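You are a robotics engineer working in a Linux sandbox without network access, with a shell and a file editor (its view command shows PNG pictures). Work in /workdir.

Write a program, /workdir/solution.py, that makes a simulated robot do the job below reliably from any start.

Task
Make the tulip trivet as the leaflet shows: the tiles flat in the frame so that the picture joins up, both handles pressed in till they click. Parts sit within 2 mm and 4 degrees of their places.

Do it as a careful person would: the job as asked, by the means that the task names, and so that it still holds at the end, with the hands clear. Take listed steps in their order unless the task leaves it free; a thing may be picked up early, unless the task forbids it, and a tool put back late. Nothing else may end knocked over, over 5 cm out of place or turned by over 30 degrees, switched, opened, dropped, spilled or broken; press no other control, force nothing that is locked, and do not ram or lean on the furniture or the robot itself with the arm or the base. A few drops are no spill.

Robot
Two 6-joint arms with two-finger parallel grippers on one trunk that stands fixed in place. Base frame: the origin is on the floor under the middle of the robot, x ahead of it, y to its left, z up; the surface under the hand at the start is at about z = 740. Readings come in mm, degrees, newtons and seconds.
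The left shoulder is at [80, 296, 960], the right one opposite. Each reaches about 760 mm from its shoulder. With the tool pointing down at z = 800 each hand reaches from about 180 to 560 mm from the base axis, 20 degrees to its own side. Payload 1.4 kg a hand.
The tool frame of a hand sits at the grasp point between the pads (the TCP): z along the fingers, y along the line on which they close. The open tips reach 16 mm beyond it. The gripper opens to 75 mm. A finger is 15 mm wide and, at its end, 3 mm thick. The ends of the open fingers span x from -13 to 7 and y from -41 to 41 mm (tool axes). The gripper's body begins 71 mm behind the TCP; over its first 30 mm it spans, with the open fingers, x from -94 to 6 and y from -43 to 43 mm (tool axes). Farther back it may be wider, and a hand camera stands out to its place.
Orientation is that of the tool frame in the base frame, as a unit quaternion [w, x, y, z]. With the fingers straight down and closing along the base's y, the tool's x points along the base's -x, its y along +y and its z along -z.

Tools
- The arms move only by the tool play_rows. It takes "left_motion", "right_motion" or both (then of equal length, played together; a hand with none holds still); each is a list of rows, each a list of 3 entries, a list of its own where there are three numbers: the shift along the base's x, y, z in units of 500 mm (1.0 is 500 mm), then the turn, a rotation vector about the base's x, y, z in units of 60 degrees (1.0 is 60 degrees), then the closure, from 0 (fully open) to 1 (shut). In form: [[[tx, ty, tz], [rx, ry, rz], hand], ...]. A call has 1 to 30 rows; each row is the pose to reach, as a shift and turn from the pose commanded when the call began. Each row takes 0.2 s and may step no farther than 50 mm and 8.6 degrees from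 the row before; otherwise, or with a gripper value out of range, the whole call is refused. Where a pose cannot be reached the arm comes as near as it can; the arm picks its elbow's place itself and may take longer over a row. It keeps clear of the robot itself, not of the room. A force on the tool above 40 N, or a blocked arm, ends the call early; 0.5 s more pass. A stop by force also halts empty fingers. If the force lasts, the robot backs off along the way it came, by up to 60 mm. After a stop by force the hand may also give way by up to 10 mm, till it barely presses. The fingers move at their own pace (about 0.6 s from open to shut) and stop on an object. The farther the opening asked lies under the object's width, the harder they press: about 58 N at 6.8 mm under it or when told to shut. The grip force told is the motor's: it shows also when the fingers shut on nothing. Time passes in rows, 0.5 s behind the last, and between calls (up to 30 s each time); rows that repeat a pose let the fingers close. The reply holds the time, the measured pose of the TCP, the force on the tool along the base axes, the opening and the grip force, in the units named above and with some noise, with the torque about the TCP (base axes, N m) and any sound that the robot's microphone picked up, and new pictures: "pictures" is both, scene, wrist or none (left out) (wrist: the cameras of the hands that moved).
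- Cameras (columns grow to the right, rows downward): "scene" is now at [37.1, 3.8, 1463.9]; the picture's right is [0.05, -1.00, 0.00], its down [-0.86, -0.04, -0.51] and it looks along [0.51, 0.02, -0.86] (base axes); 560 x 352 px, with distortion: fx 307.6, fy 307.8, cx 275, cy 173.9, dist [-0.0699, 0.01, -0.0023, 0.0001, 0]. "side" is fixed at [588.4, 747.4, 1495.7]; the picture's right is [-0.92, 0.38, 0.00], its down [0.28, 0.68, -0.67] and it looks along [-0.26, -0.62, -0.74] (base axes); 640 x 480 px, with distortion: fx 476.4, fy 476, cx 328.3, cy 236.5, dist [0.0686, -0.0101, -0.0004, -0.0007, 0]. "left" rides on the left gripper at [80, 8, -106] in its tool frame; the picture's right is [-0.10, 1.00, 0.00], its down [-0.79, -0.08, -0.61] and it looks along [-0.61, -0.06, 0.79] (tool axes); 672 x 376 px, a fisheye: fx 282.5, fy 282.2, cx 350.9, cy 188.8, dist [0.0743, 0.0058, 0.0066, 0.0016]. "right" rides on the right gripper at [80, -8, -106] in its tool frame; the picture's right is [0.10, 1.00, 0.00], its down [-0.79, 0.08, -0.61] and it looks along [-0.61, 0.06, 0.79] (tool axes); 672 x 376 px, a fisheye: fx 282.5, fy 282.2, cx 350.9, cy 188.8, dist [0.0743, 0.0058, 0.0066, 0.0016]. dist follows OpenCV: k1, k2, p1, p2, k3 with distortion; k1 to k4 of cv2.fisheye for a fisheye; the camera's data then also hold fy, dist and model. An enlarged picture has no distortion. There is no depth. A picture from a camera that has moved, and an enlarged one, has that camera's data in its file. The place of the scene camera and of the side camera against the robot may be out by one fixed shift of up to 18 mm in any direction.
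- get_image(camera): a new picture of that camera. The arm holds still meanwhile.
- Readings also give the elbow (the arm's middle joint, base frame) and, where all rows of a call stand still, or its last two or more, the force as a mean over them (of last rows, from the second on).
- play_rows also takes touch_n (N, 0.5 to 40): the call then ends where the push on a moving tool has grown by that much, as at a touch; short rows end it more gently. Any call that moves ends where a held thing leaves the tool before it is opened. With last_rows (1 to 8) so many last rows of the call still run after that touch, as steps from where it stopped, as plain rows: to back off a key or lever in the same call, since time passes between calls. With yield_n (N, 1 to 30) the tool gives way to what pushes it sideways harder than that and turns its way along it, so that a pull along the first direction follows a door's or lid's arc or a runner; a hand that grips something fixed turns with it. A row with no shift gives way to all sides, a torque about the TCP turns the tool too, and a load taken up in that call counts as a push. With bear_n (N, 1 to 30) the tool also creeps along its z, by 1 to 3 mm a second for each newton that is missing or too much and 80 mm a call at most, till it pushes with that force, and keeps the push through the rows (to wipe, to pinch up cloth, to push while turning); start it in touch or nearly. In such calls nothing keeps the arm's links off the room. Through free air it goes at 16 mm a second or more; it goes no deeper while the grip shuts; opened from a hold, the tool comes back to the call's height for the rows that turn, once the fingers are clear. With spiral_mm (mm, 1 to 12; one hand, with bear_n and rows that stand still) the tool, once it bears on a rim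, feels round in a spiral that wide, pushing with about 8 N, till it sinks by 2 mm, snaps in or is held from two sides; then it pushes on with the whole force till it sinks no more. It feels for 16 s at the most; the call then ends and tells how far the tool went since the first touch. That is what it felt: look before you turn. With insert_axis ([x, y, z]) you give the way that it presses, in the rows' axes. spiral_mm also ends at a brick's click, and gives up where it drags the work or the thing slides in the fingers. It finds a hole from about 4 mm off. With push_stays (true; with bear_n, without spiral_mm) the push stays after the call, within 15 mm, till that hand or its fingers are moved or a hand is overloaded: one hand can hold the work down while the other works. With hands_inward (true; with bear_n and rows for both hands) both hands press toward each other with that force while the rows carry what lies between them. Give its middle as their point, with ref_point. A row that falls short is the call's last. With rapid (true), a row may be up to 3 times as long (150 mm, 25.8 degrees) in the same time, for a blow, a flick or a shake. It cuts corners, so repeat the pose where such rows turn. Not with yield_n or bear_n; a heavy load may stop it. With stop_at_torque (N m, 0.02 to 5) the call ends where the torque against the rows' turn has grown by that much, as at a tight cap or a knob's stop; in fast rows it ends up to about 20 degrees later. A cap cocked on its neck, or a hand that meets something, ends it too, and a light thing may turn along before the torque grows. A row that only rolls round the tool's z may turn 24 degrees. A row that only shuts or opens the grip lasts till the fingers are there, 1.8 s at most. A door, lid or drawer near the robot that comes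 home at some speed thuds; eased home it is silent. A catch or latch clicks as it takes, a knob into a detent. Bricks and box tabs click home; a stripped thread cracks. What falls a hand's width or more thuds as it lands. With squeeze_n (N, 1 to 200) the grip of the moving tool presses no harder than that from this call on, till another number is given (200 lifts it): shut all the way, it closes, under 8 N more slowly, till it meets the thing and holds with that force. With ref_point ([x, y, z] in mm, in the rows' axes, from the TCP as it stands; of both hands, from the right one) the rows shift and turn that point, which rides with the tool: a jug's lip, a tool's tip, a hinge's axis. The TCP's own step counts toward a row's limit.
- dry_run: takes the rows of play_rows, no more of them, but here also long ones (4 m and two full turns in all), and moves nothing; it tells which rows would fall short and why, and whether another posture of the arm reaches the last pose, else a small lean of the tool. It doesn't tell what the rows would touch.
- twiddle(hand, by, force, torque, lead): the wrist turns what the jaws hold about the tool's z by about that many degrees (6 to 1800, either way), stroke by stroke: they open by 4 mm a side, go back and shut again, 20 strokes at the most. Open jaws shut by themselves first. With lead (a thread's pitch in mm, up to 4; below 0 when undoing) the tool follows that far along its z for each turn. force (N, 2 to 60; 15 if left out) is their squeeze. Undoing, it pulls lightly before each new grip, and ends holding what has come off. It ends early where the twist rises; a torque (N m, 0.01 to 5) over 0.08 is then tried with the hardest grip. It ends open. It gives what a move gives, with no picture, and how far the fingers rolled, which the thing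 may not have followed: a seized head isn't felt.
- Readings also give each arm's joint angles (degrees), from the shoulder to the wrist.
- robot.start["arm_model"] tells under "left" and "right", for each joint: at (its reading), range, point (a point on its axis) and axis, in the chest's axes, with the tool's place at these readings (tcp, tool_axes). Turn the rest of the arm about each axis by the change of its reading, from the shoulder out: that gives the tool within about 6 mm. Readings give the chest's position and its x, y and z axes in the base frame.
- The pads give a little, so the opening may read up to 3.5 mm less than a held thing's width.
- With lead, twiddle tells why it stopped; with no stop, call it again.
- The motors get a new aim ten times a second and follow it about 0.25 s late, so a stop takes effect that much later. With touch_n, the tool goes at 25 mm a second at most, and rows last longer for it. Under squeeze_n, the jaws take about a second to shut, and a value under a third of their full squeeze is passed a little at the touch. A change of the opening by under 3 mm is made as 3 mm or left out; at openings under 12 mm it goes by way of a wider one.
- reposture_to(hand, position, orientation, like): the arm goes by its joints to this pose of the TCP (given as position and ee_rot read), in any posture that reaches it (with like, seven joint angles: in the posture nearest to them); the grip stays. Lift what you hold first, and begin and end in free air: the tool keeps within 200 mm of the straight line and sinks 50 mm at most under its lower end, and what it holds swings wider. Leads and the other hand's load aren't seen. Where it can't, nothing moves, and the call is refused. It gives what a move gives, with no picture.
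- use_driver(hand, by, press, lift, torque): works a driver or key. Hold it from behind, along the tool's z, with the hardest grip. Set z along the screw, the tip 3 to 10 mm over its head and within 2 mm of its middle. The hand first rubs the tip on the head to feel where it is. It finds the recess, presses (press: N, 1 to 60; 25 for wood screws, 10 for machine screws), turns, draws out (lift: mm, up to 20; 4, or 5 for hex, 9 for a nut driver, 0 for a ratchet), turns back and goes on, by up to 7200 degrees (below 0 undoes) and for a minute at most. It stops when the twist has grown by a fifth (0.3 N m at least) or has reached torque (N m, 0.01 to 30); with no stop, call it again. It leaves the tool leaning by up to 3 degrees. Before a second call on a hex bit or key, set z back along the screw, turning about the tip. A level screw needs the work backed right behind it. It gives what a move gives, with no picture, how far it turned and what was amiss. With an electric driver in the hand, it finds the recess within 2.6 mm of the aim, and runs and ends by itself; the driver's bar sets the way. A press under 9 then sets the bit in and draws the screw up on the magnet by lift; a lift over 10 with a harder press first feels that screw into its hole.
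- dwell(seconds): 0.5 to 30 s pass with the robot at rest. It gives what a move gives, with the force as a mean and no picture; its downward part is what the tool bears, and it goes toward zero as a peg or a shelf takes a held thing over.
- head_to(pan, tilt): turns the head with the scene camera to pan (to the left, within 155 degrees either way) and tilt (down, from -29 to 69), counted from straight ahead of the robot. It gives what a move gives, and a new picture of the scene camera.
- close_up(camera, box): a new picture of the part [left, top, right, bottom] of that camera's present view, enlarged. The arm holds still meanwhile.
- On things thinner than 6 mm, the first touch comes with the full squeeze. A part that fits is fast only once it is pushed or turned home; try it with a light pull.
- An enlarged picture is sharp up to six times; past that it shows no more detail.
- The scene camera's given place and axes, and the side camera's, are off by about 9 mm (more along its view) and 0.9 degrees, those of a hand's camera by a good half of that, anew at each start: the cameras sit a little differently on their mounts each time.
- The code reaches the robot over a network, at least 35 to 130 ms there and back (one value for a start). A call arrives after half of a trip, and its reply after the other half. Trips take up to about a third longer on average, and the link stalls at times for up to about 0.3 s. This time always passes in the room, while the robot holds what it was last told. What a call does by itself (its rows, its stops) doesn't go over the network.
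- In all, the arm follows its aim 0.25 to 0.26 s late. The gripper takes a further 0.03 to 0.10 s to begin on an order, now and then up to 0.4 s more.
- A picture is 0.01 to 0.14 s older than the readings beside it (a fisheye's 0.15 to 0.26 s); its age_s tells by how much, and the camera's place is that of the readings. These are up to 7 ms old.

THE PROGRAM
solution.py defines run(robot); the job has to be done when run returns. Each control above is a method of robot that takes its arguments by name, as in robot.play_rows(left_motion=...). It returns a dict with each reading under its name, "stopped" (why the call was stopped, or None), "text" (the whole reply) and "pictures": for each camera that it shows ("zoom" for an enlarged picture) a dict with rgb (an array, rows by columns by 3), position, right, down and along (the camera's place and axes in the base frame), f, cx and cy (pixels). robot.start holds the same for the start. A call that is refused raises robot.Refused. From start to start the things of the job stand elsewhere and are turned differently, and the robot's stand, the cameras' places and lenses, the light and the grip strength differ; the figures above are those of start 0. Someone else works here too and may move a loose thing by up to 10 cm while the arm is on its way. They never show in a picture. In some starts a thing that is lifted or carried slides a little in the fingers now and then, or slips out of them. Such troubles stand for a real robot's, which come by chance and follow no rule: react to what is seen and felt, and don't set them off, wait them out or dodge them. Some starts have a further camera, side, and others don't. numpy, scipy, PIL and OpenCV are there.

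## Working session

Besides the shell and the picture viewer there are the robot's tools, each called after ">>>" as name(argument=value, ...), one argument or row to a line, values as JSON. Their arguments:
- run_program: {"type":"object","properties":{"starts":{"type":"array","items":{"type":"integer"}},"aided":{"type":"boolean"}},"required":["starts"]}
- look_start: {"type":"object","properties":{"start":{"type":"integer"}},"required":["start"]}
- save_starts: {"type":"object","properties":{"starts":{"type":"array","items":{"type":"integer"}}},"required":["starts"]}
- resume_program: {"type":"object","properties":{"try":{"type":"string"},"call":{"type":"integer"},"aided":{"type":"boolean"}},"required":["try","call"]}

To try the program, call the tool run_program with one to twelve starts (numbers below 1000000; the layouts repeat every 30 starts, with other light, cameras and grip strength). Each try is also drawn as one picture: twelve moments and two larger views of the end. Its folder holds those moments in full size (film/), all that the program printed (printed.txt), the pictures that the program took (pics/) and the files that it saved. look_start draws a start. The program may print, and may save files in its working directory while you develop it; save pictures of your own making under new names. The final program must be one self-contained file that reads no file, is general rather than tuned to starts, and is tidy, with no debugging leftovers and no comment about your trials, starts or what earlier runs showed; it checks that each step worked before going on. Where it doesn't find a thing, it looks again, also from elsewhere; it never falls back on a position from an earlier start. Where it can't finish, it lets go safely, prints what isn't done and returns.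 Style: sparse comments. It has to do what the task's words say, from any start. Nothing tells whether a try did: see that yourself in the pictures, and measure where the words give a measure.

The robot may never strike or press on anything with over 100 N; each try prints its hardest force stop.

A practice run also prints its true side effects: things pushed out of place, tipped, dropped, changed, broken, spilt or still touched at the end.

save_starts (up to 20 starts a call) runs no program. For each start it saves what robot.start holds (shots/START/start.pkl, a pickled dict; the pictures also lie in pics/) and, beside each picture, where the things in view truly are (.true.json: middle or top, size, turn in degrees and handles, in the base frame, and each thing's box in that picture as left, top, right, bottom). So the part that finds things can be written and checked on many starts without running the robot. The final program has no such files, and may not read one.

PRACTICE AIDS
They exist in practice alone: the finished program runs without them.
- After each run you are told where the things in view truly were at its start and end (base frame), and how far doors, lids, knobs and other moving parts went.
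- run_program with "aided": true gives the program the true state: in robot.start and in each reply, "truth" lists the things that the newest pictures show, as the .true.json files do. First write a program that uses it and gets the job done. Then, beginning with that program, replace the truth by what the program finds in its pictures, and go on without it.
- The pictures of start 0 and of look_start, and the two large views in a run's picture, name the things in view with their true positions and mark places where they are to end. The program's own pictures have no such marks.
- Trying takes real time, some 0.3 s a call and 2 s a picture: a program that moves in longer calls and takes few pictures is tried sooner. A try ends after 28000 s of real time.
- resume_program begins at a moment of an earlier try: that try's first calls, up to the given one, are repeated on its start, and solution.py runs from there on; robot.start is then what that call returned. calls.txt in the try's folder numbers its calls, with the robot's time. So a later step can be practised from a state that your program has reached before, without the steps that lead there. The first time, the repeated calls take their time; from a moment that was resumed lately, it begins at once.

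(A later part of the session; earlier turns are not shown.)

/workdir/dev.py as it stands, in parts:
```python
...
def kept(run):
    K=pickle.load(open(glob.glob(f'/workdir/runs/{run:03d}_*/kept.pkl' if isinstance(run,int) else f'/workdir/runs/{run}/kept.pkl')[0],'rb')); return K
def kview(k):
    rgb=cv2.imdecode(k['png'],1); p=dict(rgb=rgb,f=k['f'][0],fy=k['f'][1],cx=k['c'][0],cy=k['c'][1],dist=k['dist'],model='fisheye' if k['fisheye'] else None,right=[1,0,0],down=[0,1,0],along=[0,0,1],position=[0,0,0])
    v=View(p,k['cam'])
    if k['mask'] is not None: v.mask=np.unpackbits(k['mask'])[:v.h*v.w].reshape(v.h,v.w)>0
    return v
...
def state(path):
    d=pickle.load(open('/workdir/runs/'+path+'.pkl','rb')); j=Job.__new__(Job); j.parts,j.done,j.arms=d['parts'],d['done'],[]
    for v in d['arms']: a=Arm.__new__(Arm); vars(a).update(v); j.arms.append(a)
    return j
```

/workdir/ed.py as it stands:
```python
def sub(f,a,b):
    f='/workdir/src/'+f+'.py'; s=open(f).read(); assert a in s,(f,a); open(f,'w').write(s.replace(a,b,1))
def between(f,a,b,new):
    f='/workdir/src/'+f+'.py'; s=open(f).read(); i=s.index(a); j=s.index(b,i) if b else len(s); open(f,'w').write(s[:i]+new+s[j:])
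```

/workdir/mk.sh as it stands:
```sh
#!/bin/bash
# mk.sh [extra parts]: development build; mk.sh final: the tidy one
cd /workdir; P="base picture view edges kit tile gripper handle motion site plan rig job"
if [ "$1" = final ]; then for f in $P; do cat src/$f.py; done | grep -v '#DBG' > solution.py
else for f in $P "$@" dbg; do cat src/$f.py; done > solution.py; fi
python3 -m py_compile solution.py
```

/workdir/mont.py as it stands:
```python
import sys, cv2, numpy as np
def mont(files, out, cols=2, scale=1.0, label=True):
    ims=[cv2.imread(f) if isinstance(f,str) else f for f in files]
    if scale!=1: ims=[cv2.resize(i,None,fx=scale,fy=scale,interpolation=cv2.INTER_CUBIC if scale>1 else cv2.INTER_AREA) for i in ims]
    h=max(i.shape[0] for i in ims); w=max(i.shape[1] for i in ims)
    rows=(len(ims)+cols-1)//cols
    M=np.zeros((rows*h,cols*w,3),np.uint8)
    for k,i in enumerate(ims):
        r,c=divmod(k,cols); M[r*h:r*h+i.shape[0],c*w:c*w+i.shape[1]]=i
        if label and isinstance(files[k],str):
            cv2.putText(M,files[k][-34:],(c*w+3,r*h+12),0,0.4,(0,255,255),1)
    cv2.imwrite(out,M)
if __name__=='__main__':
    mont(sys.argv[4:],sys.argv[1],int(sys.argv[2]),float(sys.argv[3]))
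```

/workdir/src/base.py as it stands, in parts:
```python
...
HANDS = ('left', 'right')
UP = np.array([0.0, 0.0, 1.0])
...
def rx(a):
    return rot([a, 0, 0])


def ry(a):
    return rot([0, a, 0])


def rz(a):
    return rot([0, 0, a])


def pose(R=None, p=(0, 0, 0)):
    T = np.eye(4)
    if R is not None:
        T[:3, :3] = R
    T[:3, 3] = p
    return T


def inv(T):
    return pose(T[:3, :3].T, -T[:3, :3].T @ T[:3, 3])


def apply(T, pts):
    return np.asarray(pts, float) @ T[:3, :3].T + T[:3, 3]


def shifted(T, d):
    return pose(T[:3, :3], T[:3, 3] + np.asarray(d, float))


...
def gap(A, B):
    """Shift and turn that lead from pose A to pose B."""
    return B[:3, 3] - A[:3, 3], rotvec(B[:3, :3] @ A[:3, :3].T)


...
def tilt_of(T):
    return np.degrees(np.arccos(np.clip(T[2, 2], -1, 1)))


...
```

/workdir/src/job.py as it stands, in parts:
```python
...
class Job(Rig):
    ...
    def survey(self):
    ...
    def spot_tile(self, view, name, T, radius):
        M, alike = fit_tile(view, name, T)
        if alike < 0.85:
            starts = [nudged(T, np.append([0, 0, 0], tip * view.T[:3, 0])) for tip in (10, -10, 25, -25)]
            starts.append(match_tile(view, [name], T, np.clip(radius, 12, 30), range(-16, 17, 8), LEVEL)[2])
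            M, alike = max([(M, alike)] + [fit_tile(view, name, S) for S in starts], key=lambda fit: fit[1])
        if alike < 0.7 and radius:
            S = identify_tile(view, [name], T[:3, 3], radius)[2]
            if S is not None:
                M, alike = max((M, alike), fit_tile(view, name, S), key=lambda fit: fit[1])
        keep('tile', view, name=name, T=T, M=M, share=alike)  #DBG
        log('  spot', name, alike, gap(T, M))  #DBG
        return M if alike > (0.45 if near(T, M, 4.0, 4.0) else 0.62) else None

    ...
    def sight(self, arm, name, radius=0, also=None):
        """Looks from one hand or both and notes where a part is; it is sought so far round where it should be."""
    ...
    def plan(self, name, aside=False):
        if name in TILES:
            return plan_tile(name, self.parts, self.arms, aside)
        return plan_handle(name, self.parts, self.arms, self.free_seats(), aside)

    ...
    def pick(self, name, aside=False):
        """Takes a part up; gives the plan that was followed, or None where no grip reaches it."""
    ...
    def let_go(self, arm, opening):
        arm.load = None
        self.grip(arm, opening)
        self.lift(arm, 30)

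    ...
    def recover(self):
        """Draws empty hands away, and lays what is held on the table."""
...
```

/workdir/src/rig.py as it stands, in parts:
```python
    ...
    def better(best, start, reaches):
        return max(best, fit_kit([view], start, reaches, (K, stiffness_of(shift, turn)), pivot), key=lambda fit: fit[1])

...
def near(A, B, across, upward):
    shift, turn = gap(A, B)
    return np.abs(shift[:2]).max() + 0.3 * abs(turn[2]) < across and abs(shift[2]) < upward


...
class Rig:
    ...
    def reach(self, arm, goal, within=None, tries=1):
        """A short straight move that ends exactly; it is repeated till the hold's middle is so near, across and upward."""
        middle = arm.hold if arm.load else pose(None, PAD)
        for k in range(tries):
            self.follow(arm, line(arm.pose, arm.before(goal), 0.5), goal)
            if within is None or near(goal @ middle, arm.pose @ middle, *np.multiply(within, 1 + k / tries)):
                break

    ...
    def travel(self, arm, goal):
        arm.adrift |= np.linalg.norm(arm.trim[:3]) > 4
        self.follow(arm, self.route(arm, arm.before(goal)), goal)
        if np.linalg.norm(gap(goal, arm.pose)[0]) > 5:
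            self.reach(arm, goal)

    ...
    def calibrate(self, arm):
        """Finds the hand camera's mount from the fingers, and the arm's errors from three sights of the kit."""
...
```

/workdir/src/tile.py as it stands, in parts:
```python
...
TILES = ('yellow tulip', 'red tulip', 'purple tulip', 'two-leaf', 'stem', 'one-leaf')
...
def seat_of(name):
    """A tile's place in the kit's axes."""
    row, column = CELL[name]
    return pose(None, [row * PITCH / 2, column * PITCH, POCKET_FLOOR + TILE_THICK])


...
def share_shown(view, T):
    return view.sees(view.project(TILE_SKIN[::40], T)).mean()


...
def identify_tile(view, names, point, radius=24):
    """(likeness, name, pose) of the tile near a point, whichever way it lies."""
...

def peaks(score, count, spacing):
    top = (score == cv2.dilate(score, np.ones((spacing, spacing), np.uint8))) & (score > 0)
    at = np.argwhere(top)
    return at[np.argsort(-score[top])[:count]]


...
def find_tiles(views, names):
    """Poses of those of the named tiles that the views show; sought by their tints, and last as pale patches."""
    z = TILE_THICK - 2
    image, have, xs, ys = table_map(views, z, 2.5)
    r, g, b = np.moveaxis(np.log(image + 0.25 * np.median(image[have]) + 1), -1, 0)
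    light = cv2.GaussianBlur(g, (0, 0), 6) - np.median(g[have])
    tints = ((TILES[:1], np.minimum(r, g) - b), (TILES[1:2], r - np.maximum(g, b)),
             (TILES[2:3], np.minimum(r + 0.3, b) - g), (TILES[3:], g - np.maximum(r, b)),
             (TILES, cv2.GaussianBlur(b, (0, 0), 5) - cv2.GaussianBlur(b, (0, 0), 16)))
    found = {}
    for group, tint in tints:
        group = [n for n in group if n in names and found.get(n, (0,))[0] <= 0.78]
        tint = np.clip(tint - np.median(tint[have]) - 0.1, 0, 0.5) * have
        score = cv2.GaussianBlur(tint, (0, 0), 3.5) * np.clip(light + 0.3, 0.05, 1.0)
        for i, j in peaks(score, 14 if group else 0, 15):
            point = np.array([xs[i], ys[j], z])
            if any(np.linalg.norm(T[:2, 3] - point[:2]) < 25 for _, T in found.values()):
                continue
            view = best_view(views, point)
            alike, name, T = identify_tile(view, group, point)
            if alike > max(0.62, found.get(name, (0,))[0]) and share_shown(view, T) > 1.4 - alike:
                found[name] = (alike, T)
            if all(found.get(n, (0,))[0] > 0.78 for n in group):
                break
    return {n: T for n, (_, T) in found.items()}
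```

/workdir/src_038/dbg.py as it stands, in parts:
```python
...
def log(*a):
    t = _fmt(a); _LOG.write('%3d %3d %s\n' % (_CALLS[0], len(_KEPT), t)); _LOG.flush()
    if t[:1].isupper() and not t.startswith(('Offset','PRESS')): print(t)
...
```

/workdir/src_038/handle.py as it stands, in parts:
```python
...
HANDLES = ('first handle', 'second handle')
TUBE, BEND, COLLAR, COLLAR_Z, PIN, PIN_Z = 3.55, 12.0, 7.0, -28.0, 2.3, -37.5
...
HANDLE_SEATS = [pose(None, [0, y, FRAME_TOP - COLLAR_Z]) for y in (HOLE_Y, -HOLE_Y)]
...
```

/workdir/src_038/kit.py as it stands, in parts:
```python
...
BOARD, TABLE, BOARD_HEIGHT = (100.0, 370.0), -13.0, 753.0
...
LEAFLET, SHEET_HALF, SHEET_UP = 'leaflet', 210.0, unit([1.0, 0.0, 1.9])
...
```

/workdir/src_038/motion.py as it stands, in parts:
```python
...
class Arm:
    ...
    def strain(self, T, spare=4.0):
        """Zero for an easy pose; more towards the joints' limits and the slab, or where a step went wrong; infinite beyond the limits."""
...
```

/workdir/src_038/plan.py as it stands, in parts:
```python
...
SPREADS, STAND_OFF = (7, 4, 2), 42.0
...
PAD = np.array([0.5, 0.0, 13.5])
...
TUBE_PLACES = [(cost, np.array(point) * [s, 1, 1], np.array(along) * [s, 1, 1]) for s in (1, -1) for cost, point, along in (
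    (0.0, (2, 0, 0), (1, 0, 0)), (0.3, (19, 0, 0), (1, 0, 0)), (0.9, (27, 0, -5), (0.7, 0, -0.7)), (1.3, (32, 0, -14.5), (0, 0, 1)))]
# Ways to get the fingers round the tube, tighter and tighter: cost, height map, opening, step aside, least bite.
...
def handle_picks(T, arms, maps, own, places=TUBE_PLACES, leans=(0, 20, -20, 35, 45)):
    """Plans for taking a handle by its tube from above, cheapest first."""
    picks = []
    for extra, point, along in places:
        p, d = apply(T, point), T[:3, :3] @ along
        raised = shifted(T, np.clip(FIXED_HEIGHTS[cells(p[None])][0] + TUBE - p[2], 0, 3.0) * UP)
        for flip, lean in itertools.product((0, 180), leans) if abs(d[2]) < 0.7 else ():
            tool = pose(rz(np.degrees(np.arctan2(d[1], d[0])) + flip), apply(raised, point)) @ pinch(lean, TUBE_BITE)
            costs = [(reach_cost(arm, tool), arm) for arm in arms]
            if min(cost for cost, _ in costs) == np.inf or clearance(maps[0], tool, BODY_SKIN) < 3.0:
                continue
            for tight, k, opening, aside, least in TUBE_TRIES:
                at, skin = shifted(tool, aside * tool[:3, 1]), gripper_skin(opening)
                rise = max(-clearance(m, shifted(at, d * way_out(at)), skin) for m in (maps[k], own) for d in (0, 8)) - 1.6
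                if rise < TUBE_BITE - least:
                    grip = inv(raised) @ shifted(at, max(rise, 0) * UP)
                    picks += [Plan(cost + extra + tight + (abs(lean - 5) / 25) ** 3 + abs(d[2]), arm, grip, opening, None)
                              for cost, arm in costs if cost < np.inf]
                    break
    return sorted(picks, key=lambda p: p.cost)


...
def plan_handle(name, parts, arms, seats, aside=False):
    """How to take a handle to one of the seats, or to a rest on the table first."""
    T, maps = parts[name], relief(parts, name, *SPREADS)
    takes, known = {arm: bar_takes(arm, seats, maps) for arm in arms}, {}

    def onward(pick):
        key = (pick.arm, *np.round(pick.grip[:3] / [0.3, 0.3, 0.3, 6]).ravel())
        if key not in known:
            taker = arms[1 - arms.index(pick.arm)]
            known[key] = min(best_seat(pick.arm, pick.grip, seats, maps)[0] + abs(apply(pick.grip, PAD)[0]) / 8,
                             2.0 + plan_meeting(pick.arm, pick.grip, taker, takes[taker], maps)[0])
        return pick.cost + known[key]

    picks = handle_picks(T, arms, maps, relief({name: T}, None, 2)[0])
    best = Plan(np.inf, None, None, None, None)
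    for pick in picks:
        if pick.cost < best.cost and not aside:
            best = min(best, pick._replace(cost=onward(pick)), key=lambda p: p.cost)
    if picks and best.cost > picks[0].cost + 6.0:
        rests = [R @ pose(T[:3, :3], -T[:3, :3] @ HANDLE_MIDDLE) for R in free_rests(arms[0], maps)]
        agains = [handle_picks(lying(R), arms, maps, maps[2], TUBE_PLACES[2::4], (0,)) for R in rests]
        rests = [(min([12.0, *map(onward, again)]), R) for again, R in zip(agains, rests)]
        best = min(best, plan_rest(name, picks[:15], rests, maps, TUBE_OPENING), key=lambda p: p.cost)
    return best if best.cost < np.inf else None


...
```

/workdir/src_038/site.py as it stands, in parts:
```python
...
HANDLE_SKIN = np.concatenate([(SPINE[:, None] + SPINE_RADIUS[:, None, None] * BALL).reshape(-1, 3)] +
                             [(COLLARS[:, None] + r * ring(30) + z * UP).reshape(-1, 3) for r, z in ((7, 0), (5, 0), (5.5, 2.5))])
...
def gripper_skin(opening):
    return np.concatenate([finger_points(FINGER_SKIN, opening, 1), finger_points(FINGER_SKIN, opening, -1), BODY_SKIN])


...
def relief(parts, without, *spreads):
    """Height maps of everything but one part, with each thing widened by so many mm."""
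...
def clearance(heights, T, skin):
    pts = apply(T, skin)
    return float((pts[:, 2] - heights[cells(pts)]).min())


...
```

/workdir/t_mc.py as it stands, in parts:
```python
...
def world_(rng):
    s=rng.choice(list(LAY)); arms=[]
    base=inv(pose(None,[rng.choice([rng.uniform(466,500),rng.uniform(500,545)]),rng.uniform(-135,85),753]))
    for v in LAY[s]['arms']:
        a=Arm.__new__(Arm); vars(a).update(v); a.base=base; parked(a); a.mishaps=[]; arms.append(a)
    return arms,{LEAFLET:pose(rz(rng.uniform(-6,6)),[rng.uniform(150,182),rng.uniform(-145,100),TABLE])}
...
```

View /workdir/v/a.png

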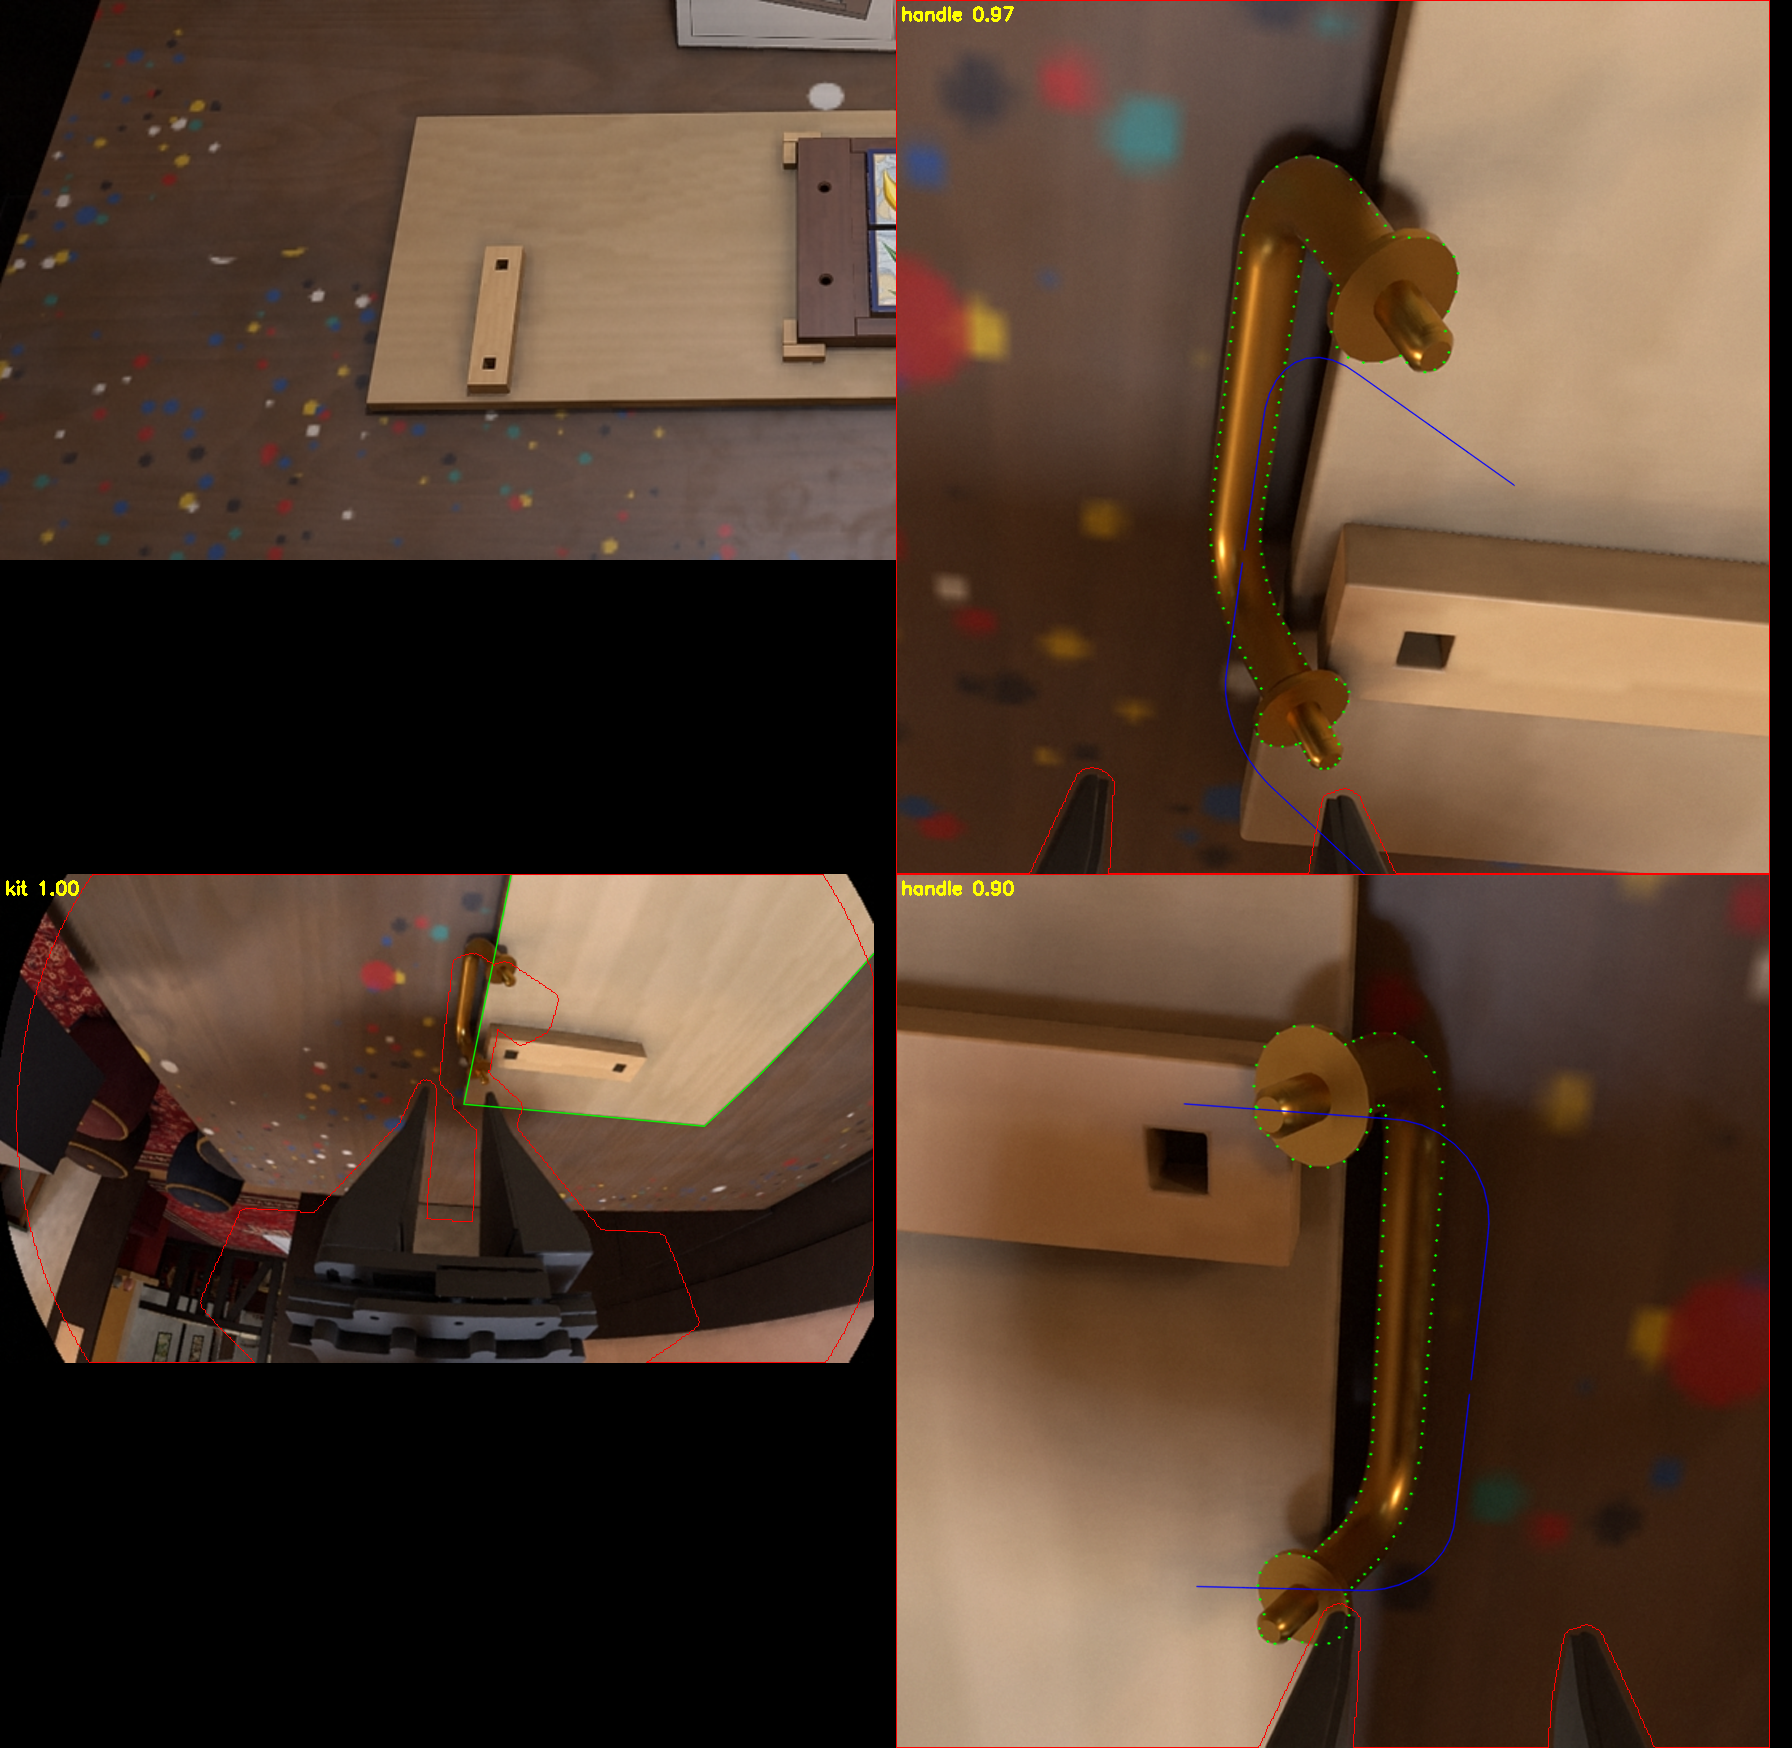

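```bash
cd /workdir && sed -n 1,178p src/handle.py
```

```text
# ---------------------------------------------------------------- seeing handles
# Handle axes: origin in the middle of the bar, x along it, z away from the pins.

HANDLES = ('first handle', 'second handle')
TUBE, BEND, COLLAR, COLLAR_Z, PIN, PIN_Z = 3.55, 12.0, 7.0, -28.0, 2.3, -37.5
HANDLE_MIDDLE = np.array([0.0, 0.0, -17.0])
COLLARS = np.array([[HOLE_X, 0, COLLAR_Z], [-HOLE_X, 0, COLLAR_Z]])
PIN_TIPS = np.array([[HOLE_X, 0, PIN_Z], [-HOLE_X, 0, PIN_Z]])
HANDLE_SEATS = [pose(None, [0, y, FRAME_TOP - COLLAR_Z]) for y in (HOLE_Y, -HOLE_Y)]
FLIP = pose(rz(180))


def ring(count):
    a = np.arange(count) * 2 * np.pi / count
    return np.stack([np.cos(a), np.sin(a), 0 * a], 1)


def handle_spine():
    """Points along the middle of the tube and the pins, their tangents and radii."""
    a = np.radians(np.arange(5, 90, 10))
    half = [([x, 0, 0], [1, 0, 0], TUBE) for x in np.arange(1.0, HOLE_X - BEND, 2.0)]
    half += [([HOLE_X - BEND + BEND * s, 0, BEND * (c - 1)], [c, 0, -s], TUBE) for s, c in zip(np.sin(a), np.cos(a))]
    half += [([HOLE_X, 0, z], [0, 0, -1], TUBE) for z in np.arange(-BEND - 1, COLLAR_Z + 3.5, -2.0)]
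    half += [([HOLE_X, 0, z], [0, 0, -1], PIN) for z in np.linspace(COLLAR_Z - 1, PIN_Z + PIN, 5)]
    c, t, r = (np.array(v, float) for v in zip(*half))
    return np.concatenate([c, c * [-1, 1, 1]]), np.concatenate([t, t * [-1, 1, 1]]), np.tile(r, 2)


SPINE, SPINE_DIR, SPINE_RADIUS = handle_spine()
RIMS, RIM_DIR = (COLLARS[:, None] + COLLAR * ring(20)).reshape(-1, 3), np.tile(np.cross(UP, ring(20)), (2, 1))


def handle_outline(eye):
    """Points, tangents and outward directions of the handle's silhouette."""
    across, off_rim = unit(np.cross(SPINE_DIR, SPINE - eye)), unit(np.cross(RIM_DIR, RIMS - eye))
    pts = [SPINE + across * SPINE_RADIUS[:, None], SPINE - across * SPINE_RADIUS[:, None], RIMS, RIMS]
    outs = [across, -across, off_rim, -off_rim]
    for ball in PIN_TIPS + PIN * UP:
        side = unit(np.cross(UP, ball - eye))
        outs.append(unit(unit(np.cross(side, ball - eye)) + np.outer([-0.8, -0.25, 0.25, 0.8], side)))
        pts.append(ball + PIN * outs[-1])
    pts, outs = np.concatenate(pts), np.concatenate(outs)
    rays = unit(pts + 0.3 * outs - eye)
    spine = SPINE - eye
    clear = ((spine ** 2).sum(1) - (rays @ spine.T) ** 2 > SPINE_RADIUS ** 2).all(1)
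    for c in COLLARS:
        for rise in (0.0, 1.0, 2.0, 3.0):
            hit = eye + rays * (c[2] + rise - eye[2]) / (rays[:, 2:] + 1e-9)
            clear &= np.linalg.norm((hit - c)[:, :2], axis=1) > COLLAR - 0.65 * rise
        x, y, z = (eye + rays * (rays @ (c - eye))[:, None] - c).T
        clear &= (np.abs(z - 1.5) > 1.5) | (np.hypot(x, y) > COLLAR - 0.65 * z)
    return pts[clear], unit(np.cross(outs, rays))[clear], outs[clear]


def brassiness(rgb):
    r, g, b = np.moveaxis(np.log(rgb + 6.0), -1, 0)
    return 0.3 * r + 0.7 * g - b - 1.5 * np.maximum(g - r + 0.1, 0)


def off_brass(rgb):
    tint = -np.diff(cv2.GaussianBlur(brassiness(rgb), (7, 1), 1.0), axis=1)
    return tint if rgb.shape[1] > 22 else np.sqrt(np.maximum(tint, 0) * changing(rgb))


def edge_on(view, T):
    return abs(unit(view.T[:3, 3] - T[:3, 3]) @ T[:3, 1]) < 0.3


def fit_handle(views, T, reaches=(4.0, 2.5, 1.5, 1.0, 0.7), sure=(10.0, 20.0)):
    """Refines a handle's pose on its outlines (reaches in mm); gives the pose, the share and the length found.

    Seen only edge-on, its height and the slope of its bar hardly show; they stay as they are.
    """
    frozen = all(edge_on(view, T) for view in views)
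    prior = (T, stiffness_of(*sure) + frozen * stiffness_of((99, 99, 0.03), (99, 0.03, 99), T[:3, :3]))
    for reach in reaches:
        terms, close = [], []
        for view in views:
            eye = apply(inv(T), view.T[:3, 3])
            pts, dirs, outs = handle_outline(eye)
            at = apply(T, pts)
            sunk = (pts[:, 2] < COLLAR_Z - 0.5) & (at[:, 2] < FIXED_HEIGHTS[cells(at)] + 0.5) & (T[2, 2] > 0.9)
            seen = view.sees(view.project(at)) & ~sunk
            if seen.sum() >= 20:
                scale = view.f[0] / np.linalg.norm(eye - HANDLE_MIDDLE)
                uv, nor, strength = find_edges(view, T, pts[seen], dirs[seen], outs[seen], max(1.5, reach * scale), off_brass, 0.5 * scale)
                terms.append((view, pts[seen], uv, nor / scale, np.clip(strength / 0.04 - 0.3, 0, 1)))
                close.append(np.full(seen.sum(), max(0.55, 0.7 / scale)))
        if not terms:
            return prior[0], 0.0, 0.0
        T, misfit, _ = settle(T, terms, max(0.3, reach / 3), prior, HANDLE_MIDDLE, 3)
    found = np.concatenate([term[4] for term in terms]) * (np.abs(misfit) < np.concatenate(close))
    return T, float(found.mean()), float(2 * found.sum())


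def brass_map(rgb, seen, step):
    """How likely each cell of a top view is to be thin and brass, from -1 to 1."""
    brass = brassiness(cv2.GaussianBlur(rgb, (0, 0), 0.7))
    brass = np.where(seen, brass, np.median(brass[seen])).astype(np.float32)
    brass = cv2.morphologyEx(brass, cv2.MORPH_TOPHAT, np.ones((int(10 / step) * 2 + 1,) * 2, np.uint8))
    return (np.clip(brass / 0.2 - 1.2, -1, 1) * seen).astype(np.float32)


def handle_pattern(R, sight, step, half):
    spine = (SPINE - HANDLE_MIDDLE) @ R.T
    at = (spine[:, :2] - spine[:, 2:] * sight[:2] / sight[2]) / step + half
    pattern = np.zeros((2 * half + 1,) * 2, np.float32)
    for (i, j), r in zip(at, SPINE_RADIUS):
        cv2.circle(pattern, (int(j * 4), int(i * 4)), int(r / step * 4), 1.0, -1, cv2.LINE_8, 2)
    return pattern - 0.2 * (cv2.dilate(pattern, np.ones((5, 5), np.uint8)) - pattern)


LIES = [rx(97), rx(70), rx(125), ry(20) @ rx(95), ry(-20) @ rx(95), np.eye(3)]


def best_handle(view, starts, pads=()):
    """The best of the fits from these starts; a held handle has to pass between the pads."""
    def merit(fit):
        return fit[1] * fit[2] / (1 + sum(((apply(fit[0], SPINE) - pad) ** 2).sum(1).min() / 64 for pad in pads))

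    return max((fit_handle([view], T, sure=((15.0, 15.0, 4.0), 20.0)) for T in starts), key=merit)


def swings(T, pads):
    """Poses that a handle may have swung to in the fingers."""
    turns = [rot(angle * axis) for axis in T[:3, :3].T for angle in (-28, -14, 14, 28)]
    return [pose(R, pad - R @ pad) @ T for pad in pads for R in turns]


def look_alikes(view, T):
    """Poses with nearly the same outline: tipped a little, or mirrored in depth."""
    middle = apply(T, HANDLE_MIDDLE)
    sight = unit(middle - view.T[:3, 3])
    turns = [T[:3, :3] @ rot(w) for w in ((0, 0, 0), (18, 0, 0), (-18, 0, 0), (0, 0, 12), (0, 0, -12))]
    turns.append((np.eye(3) - 2 * np.outer(sight, sight)) @ T[:3, :3] @ np.diag([1, -1, 1]))
    return [pose(R, middle - R @ HANDLE_MIDDLE) for R in turns]


def identify_handle(view, point, radius, count=7):
    """(share of the outline found, pose) of the handle near a point, whichever way it lies."""
    step, half = 1.5, 34
    xs = np.arange(-half - int(radius / step), half + int(radius / step) + 1) * step
    rgb, seen = top_view(view, pose(None, point), xs, xs)
    if seen.mean() < 0.2:
        return 0.0, None
    brass, rough = brass_map(rgb, seen, step), []
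    for lie in LIES:
        tries = []
        for yaw in range(0, 360, 10):
            R = rz(yaw) @ lie
            match = cv2.matchTemplate(brass, handle_pattern(R, point - view.T[:3, 3], step, half), cv2.TM_CCORR)
            _, score, _, (j, i) = cv2.minMaxLoc(match)
            rise = 24.0 - point[2] if lie is LIES[-1] else 0.0
            sight = point - view.T[:3, 3]
            tries.append((score, pose(R, point + [xs[i + half], xs[j + half], 0] + sight * rise / sight[2] - R @ HANDLE_MIDDLE)))
        rough += sorted(tries, key=lambda t: -t[0])[:2]
    rough.sort(key=lambda t: -t[0])
    if rough[0][0] < 40:
        return 0.0, None
    best = best_handle(view, [T for _, T in rough[:count]])
    for _ in range(2):
        T, before = best[0], best[1] * best[2]
        best = max(best, best_handle(view, look_alikes(view, T)), key=lambda f: f[1] * f[2])
        if best[1] * best[2] < 1.1 * before:
            break
    return best[1], best[0]


def middle_of(name, T):
    return apply(T, HANDLE_MIDDLE if name in HANDLES else [0, 0, -TILE_THICK / 2])


def sight_gap(view, a, b):
    """How far apart two points are across the line of sight."""
    return np.linalg.norm(np.cross(unit(a - view.T[:3, 3]), b - a))
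```

```bash
cd /workdir && python3 - <<'E'
from ed import *
sub('plan','''    (0.0, (2, 0, 0), (1, 0, 0)), (0.3, (19, 0, 0), (1, 0, 0)), (0.9, (27, 0, -5), (0.7, 0, -0.7)), (1.3, (32, 0, -14.5), (0, 0, 1)))]''',
'''    (0.0, (2, 0, 0), (1, 0, 0)), (0.3, (19, 0, 0), (1, 0, 0)), (0.9, (27, 0, -5), (0.7, 0, -0.7)), (1.3, (32, 0, -14.5), (0, 0, 1)),
    (3.0, (32, 0, -36.0), (0, 0, -1)))]''')
sub('plan','''    """Plans for taking a handle by its tube from above, cheapest first."""''','''    """Plans for taking a handle from above, by its tube or by a pin that points up; cheapest first."""''')
sub('plan','''        for flip, lean in itertools.product((0, 180), leans) if abs(d[2]) < 0.7 else ():''','''        fit = d[2] > 0.55 if point[2] < COLLAR_Z else abs(d[2]) < 0.7
        for flip, lean in itertools.product((0, 180), leans) if fit else ():''')
sub('plan',"TUBE_PLACES[2::4]","TUBE_PLACES[2::5]")
E
cat > t_mh.py <<'E'
exec(open('t_mc.py').read().split("if __name__")[0])
def hcase(seed):
    rng=np.random.default_rng(seed); arms,P=world_(rng); name=HANDLES[0]
    for n in TILES: P[n]=seat_of(n)
    H,=relief({n:T for n,T in P.items() if n!=LEAFLET},None,0)
    while True:
        xy=[rng.uniform(-135,125),rng.uniform(-405,405)]; yaw=rng.choice([0,90,180,270])+rng.normal(0,25)
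        T=pose(rz(yaw)@rx(180),[*xy,0]); 
        Ts=[shifted(M,-clearance(H,M,HANDLE_SKIN)*UP) for M in (T@pose(ry(b)) for b in range(-24,25,2))]
        T=min(Ts,key=lambda M:apply(M,[0,0,-11])[2])
        a=next((a for a in range(0,120,2) if clearance(H,T@pose(rx(-a)),HANDLE_SKIN)<-0.8),120)
        T=T@pose(rx(-a+2))
        if 6<a<74: break
    P[name]=T; return name,P,arms
if __name__=='__main__':
    if sys.argv[1]=='s':
        for st in (271,282,293,308):
            j=state('041_start21/state%d'%st); p=j.plan('second handle'); T=j.parts['second handle']
            print(st,round(tilt_of(T)),p and (round(p.cost,1),p.arm.hand,apply(p.grip,PAD),p.opening,round(180-tilt_of(T@p.grip)),p.rest is not None))
        sys.exit()
    res=[]
    for seed in range(int(sys.argv[1]),int(sys.argv[2])):
        name,P,arms=hcase(seed); T=P[name]; t=time.time()
        p=plan_handle(name,P,arms,list(HANDLE_SEATS))
        if p is None: print(seed,inv(arms[0].base)[:2,3].round(),T[:3,3].round(),'bar',T[:3,0],'pins',-T[:3,2],len(handle_picks(T,arms,relief(P,name,*SPREADS),relief({name:T},None,2)[0])),flush=True)
        res.append(2 if p is None else int(apply(p.grip,PAD)[2]<-26))
    print(np.bincount(res,minlength=3))
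E
python3 t_mh.py s; (timeout 500 python3 t_mh.py 0 60 > v/mc0.txt &  timeout 500 python3 t_mh.py 60 120 > v/mc1.txt; wait); cat v/mc0.txt v/mc1.txt
```

```text
271 156 (np.float64(13.2), 'right', array([-31.99,   0.45, -32.41]), 24.0, 0, True)
282 156 (np.float64(13.2), 'right', array([-31.99,   0.47, -32.41]), 24.0, 0, True)
293 156 (np.float64(13.2), 'right', array([-31.98,   0.45, -32.41]), 24.0, 0, True)
308 157 (np.float64(13.2), 'right', array([-32.01,   0.48, -32.42]), 24.0, 0, True)
28 [ 534. -128.] [ 115. -127.   -2.] bar [-0.93 -0.14  0.34] pins [ 0.3  -0.83  0.47] 0
49 [486.   2.] [124.   8.  -4.] bar [ 0.96 -0.07 -0.28] pins [0.18 0.9  0.39] 0
[51  7  2]
60 [467.  83.] [123. -86.  -4.] bar [-0.94 -0.22  0.28] pins [ 0.32 -0.86  0.39] 0
89 [ 533. -131.] [111. 318.  -1.] bar [ 0.93  0.01 -0.37] pins [0.19 0.85 0.49] 0
93 [521. -39.] [ 125. -284.   -4.] bar [ 0.92  0.3  -0.24] pins [-0.17  0.89  0.43] 0
[43 14  3]
```

```bash
cd /workdir && python3 - <<'E'
from ed import *
sub('tile','''def peaks(''','''def believable(view, name, T, alike):
    """Whether a match is strong, or else shows most of the face and fits no other tile better."""
    if alike <= 0.62 or share_shown(view, T) < 1.4 - alike:
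        return False
    return alike > 0.82 or identify_tile(view, [n for n in TILES if n != name], T[:3, 3])[0] < alike


def peaks(''')
sub('tile',"if alike > max(0.62, found.get(name, (0,))[0]) and share_shown(view, T) > 1.4 - alike:","if alike > found.get(name, (0,))[0] and believable(view, name, T, alike):")
sub('job',"return M if alike > (0.45 if near(T, M, 4.0, 4.0) else 0.62) else None","return M if alike > (0.45 if near(T, M, 4.0, 4.0) else 0.62) and (near(T, M, 9.0, 9.0) or believable(view, name, M, alike)) else None")
E
python3 - <<'E'
from ed import *
sub('job',"        return M if alike > (0.45 if near(T, M, 4.0, 4.0) else 0.62) and (near(T, M, 9.0, 9.0) or believable(view, name, M, alike)) else None",
"""        expected = alike > 0.45 and near(T, M, 4.0, 4.0) or alike > 0.62 and near(T, M, 9.0, 9.0)
        return M if expected or believable(view, name, M, alike) else None""")
E
cat > t_bl.py <<'E'
exec(open('dev.py').read())
import os
n=0
for d in sorted(glob.glob('runs/03[3-8]_start*'))+['runs/040_start21','runs/041_start21']:
    if not os.path.exists(d+'/kept.pkl'): continue
    for i,k in enumerate(kept(os.path.basename(d))):
        if k['tag']=='tile':
            n+=1
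            if k['share']>0.62 and not near(k['T'],k['M'],9,9):
                v=kview(k); b=believable(v,k['name'],k['M'],k['share'])
                if not b or k['share']<0.85: print(d,i,k['name'],round(k['share'],2),round(share_shown(v,k['M']),2),gap(k['T'],k['M'])[0],b)
print(n)
E
python3 t_bl.py
cat > src/e16.py <<'E'


def run(robot):
    pics = {h: robot.get_image(camera=h) for h in HANDS}
    robot.start = dict(robot.start, pictures={h: pics[h]['pictures'][h] for h in HANDS})
    j = Job(robot)
    j.parts = {n: seat_of(n) for n in TILES} | {HANDLES[0]: HANDLE_SEATS[1]}
    j.done = set(j.parts)
    j.run()
E
./mk.sh e16; sed -n 368,380p runs/041_start21/calls.txt
```

```text
runs/041_start21 19 purple tulip 0.64 1.0 [  6.44  -9.57 -13.63] False
1019
368 1119.9 s close_up
369 1121.1 s play_rows
370 1124.4 s play_rows
371 1125.6 s play_rows
372 1128.0 s play_rows
373 1131.4 s play_rows
374 1132.5 s head_to
375 1132.8 s close_up
376 1132.8 s close_up
377 1132.9 s close_up
378 1143.6 s play_rows
379 1143.7 s get_image
380 1144.5 s close_up
```

>>> resume_program(
  try="041_start21",
  call=373,
  aided=true,
)

```text
start 21: the program ran to its end; ended at 1372 s after 158 calls; force stops 0; side effects: none; picture: runs/042_start21/film.png
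truly, at the start (base frame, mm): yellow tulip tile middle [558.0, -448.0, 758.0], turned 98.0 degrees; red tulip tile middle [577.0, 249.0, 758.0], turned 14.0 degrees; purple tulip tile middle [372.0, 61.0, 756.0], turned 164.0 degrees; two-leaf tile middle [383.0, -301.0, 758.0], turned 121.0 degrees; stem tile middle [566.0, -343.0, 758.0], turned -42.0 degrees; one-leaf tile middle [569.0, 82.0, 758.0], turned -146.0 degrees; brass handle middle [477.0, 141.0, 759.0], turned 90.0 degrees; brass handle middle [365.0, -434.0, 750.0], turned 180.0 degrees; trivet frame middle [478.0, -120.0, 760.0], turned -90.0 degrees; kit board middle [478.0, -120.0, 752.0], turned -90.0 degrees
truly, at the end (base frame, mm): yellow tulip tile middle [507.0, -62.0, 767.0], turned -90.0 degrees; red tulip tile middle [507.0, -120.0, 767.0], turned -90.0 degrees; purple tulip tile middle [507.0, -178.0, 767.0], turned -90.0 degrees; two-leaf tile middle [449.0, -62.0, 767.0], turned -90.0 degrees; stem tile middle [449.0, -119.0, 767.0], turned -90.0 degrees; one-leaf tile middle [449.0, -179.0, 767.0], turned -90.0 degrees; brass handle middle [481.0, 144.0, 759.0], turned 98.0 degrees; brass handle middle [478.0, -9.0, 779.0], turned -90.0 degrees
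  36 stopped in row 7 (right hand): the held thing left the tool; the commanded pose is now the None
Setback: the one-leaf slipped out
Setback: the fingers missed the second handle
  147 stopped in row 3 (left hand): the arm was blocked; the commanded pose is now the measured  snap
The trivet is made.
End: calls 158 real 690 cpu 28
```

```bash
cd /workdir && cat > src/e17.py <<'E'


ORDER = list(HANDLES)
_TILES = TILES


def stage(j, name):
    def planner():
        T, maps = j.parts[name], relief(j.parts, name, *SPREADS)
        best = None
        for p in handle_picks(T, j.arms, maps, relief({name: T}, None, 2)[0], TUBE_PLACES[3::5], (45, 35, 20, 0, -20, -30)):
            for y, flip, tilt in itertools.product(range(-240, 241, 40), (0, 180), (150, 140)):
                R = pose(rz(-90) @ rx(tilt) @ rz(flip), [-112, y, TABLE + TUBE + 2.5])
                c = p.cost + p.arm.strain(R @ p.grip) + (150 - tilt) / 3
                if c < (best.cost if best else np.inf) and clearance(maps[1], R @ p.grip, gripper_skin(16)) > 1 and clearance(maps[0], shifted(R, 16 * UP), HANDLE_SKIN) > 0:
                    best = p._replace(cost=c, rest=R)
        return best
    old, j.plan = j.plan, lambda *a: planner()
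    try:
        plan = j.pick(name)
    finally:
        j.plan = old
    if plan is None:
        return log('Stage none', name)
    arm = plan.arm
    j.travel(arm, shifted(plan.rest, 20 * UP) @ inv(arm.hold))
    with suppress(Setback):
        j.sight(arm, name)
    j.reach(arm, plan.rest @ inv(arm.hold), (1.5, 1.5), 3)
    j.let_go(arm, 20)
    log('Staged', name, plan.rest[:3, 3], -plan.rest[:3, 2])


def run(robot):
    j = Job(robot)
    j.survey()
    for arm in j.arms:
        j.calibrate(arm)
    for name in HANDLES:
        try:
            stage(j, name)
        except Setback as e:
            log('Stage failed', e)
            j.recover()
    j.run()
E
./mk.sh e17
```

```text
(no output)
```

>>> run_program(
  starts=[1,2,5,9],
  aided=true,
)

```text
start 1: the program ran to its end; ended at 344 s after 173 calls; force stops 0; side effects: none; picture: runs/043_start1/film.png
truly, at the start (base frame, mm): yellow tulip tile middle [590.0, -303.0, 754.0], turned -80.0 degrees; red tulip tile middle [365.0, 158.0, 754.0], turned 113.0 degrees; purple tulip tile middle [526.0, 313.0, 758.0], turned 54.0 degrees; two-leaf tile middle [416.0, -215.0, 758.0], turned -49.0 degrees; stem tile middle [523.0, -230.0, 758.0], turned 180.0 degrees; one-leaf tile middle [542.0, 194.0, 758.0], turned 125.0 degrees; brass handle middle [431.0, 333.0, 759.0], turned 43.0 degrees; brass handle middle [576.0, -380.0, 754.0], turned -7.0 degrees; trivet frame middle [478.0, -20.0, 760.0], turned -90.0 degrees; kit board middle [478.0, -20.0, 752.0], turned -90.0 degrees
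truly, at the end (base frame, mm): yellow tulip tile middle [591.0, -303.0, 754.0], turned -80.0 degrees; red tulip tile middle [365.0, 158.0, 754.0], turned 113.0 degrees; purple tulip tile middle [526.0, 313.0, 758.0], turned 54.0 degrees; two-leaf tile middle [416.0, -215.0, 758.0], turned -48.0 degrees; stem tile middle [523.0, -230.0, 758.0], turned -180.0 degrees; one-leaf tile middle [542.0, 194.0, 758.0], turned 125.0 degrees; brass handle middle [478.0, -131.0, 779.0], turned 90.0 degrees; brass handle middle [478.0, 91.0, 779.0], turned -90.0 degrees
Staged first handle [-112.0 -120.0 -6.9] [0.50 0.00 0.87]
Stage none second handle
The trivet is made.
End: calls 173 real 374 cpu 26

start 2: the program ran to its end; ended at 289 s after 156 calls; force stops 0; side effects: none; picture: runs/043_start2/film.png
truly, at the start (base frame, mm): yellow tulip tile middle [575.0, -340.0, 758.0], turned -63.0 degrees; red tulip tile middle [424.0, 173.0, 758.0], turned 149.0 degrees; purple tulip tile middle [554.0, 282.0, 758.0], turned -115.0 degrees; two-leaf tile middle [475.0, -239.0, 758.0], turned 82.0 degrees; stem tile middle [548.0, -248.0, 758.0], turned 4.0 degrees; one-leaf tile middle [513.0, 158.0, 758.0], turned -25.0 degrees; brass handle middle [411.0, 320.0, 759.0], turned -124.0 degrees; brass handle middle [475.0, -330.0, 759.0], turned 3.0 degrees
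truly, at the end (base frame, mm): yellow tulip tile middle [575.0, -340.0, 758.0], turned -63.0 degrees; red tulip tile middle [424.0, 173.0, 758.0], turned 149.0 degrees; purple tulip tile middle [554.0, 282.0, 758.0], turned -115.0 degrees; two-leaf tile middle [475.0, -239.0, 758.0], turned 82.0 degrees; stem tile middle [548.0, -248.0, 758.0], turned 4.0 degrees; one-leaf tile middle [513.0, 158.0, 758.0], turned -25.0 degrees; brass handle middle [478.0, -131.0, 779.0], turned 90.0 degrees; brass handle middle [478.0, 91.0, 779.0], turned -90.0 degrees
Stage none first handle
Stage failed the fingers missed the second handle
The trivet is made.
End: calls 156 real 331 cpu 23

start 5: the program ran to its end; ended at 619 s after 315 calls; force stops 0; side effects: none; picture: runs/043_start5/film.png
truly, at the start (base frame, mm): yellow tulip tile middle [411.0, -175.0, 758.0], turned -11.0 degrees; red tulip tile middle [475.0, 204.0, 758.0], turned -19.0 degrees; purple tulip tile middle [463.0, 402.0, 758.0], turned 165.0 degrees; two-leaf tile middle [554.0, -357.0, 754.0], turned -66.0 degrees; stem tile middle [565.0, -165.0, 758.0], turned -167.0 degrees; one-leaf tile middle [575.0, 239.0, 758.0], turned -142.0 degrees; brass handle middle [576.0, 367.0, 757.0], turned -178.0 degrees; brass handle middle [496.0, -227.0, 759.0], turned -93.0 degrees; trivet frame middle [478.0, 30.0, 760.0], turned -90.0 degrees; kit board middle [478.0, 30.0, 752.0], turned -90.0 degrees
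truly, at the end (base frame, mm): yellow tulip tile middle [411.0, -175.0, 758.0], turned -11.0 degrees; red tulip tile middle [475.0, 204.0, 758.0], turned -19.0 degrees; purple tulip tile middle [463.0, 403.0, 757.0], turned 165.0 degrees; two-leaf tile middle [554.0, -357.0, 754.0], turned -66.0 degrees; stem tile middle [565.0, -165.0, 758.0], turned -167.0 degrees; one-leaf tile middle [575.0, 239.0, 758.0], turned -142.0 degrees; brass handle middle [478.0, 141.0, 779.0], turned -90.0 degrees; brass handle middle [478.0, -81.0, 779.0], turned 90.0 degrees
Staged first handle [-112.0 200.0 -6.9] [0.50 0.00 0.87]
Stage none second handle
Setback: the second handle cannot be handed over as it is held
Setback: the second handle cannot be handed over as it is held
Setback: the second handle cannot be handed over as it is held
Setback: the second handle cannot be handed over as it is held
Setback: the second handle cannot be handed over as it is held
  239 stopped in row 4 (right hand): the held thing left the tool; the commanded pose is now the None
Setback: the second handle slipped out
The trivet is made.
End: calls 315 real 657 cpu 72

start 9: the program ran to its end; ended at 448 s after 224 calls; force stops 0; side effects: none; picture: runs/043_start9/film.png
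truly, at the start (base frame, mm): yellow tulip tile middle [532.0, -400.0, 758.0], turned -124.0 degrees; red tulip tile middle [413.0, 283.0, 758.0], turned -4.0 degrees; purple tulip tile middle [408.0, 109.0, 758.0], turned 68.0 degrees; two-leaf tile middle [391.0, -284.0, 758.0], turned -149.0 degrees; stem tile middle [540.0, -295.0, 758.0], turned 171.0 degrees; one-leaf tile middle [537.0, 141.0, 758.0], turned -10.0 degrees; brass handle middle [442.0, 192.0, 759.0], turned -93.0 degrees; brass handle middle [418.0, -417.0, 759.0], turned 31.0 degrees; trivet frame middle [478.0, -70.0, 760.0], turned -90.0 degrees; kit board middle [478.0, -70.0, 752.0], turned -90.0 degrees
truly, at the end (base frame, mm): yellow tulip tile middle [532.0, -400.0, 758.0], turned -124.0 degrees; red tulip tile middle [413.0, 283.0, 758.0], turned -4.0 degrees; purple tulip tile middle [408.0, 109.0, 758.0], turned 68.0 degrees; two-leaf tile middle [391.0, -284.0, 758.0], turned -149.0 degrees; stem tile middle [540.0, -295.0, 758.0], turned 171.0 degrees; one-leaf tile middle [537.0, 141.0, 758.0], turned -10.0 degrees; brass handle middle [478.0, -181.0, 779.0], turned 90.0 degrees; brass handle middle [478.0, 41.0, 779.0], turned -90.0 degrees
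Staged first handle [-112.0 -80.0 -6.9] [0.50 0.00 0.87]
Stage none second handle
Setback: the fingers missed the first handle
Setback: the first handle cannot be handed over as it is held
The trivet is made.
End: calls 224 real 496 cpu 41
```

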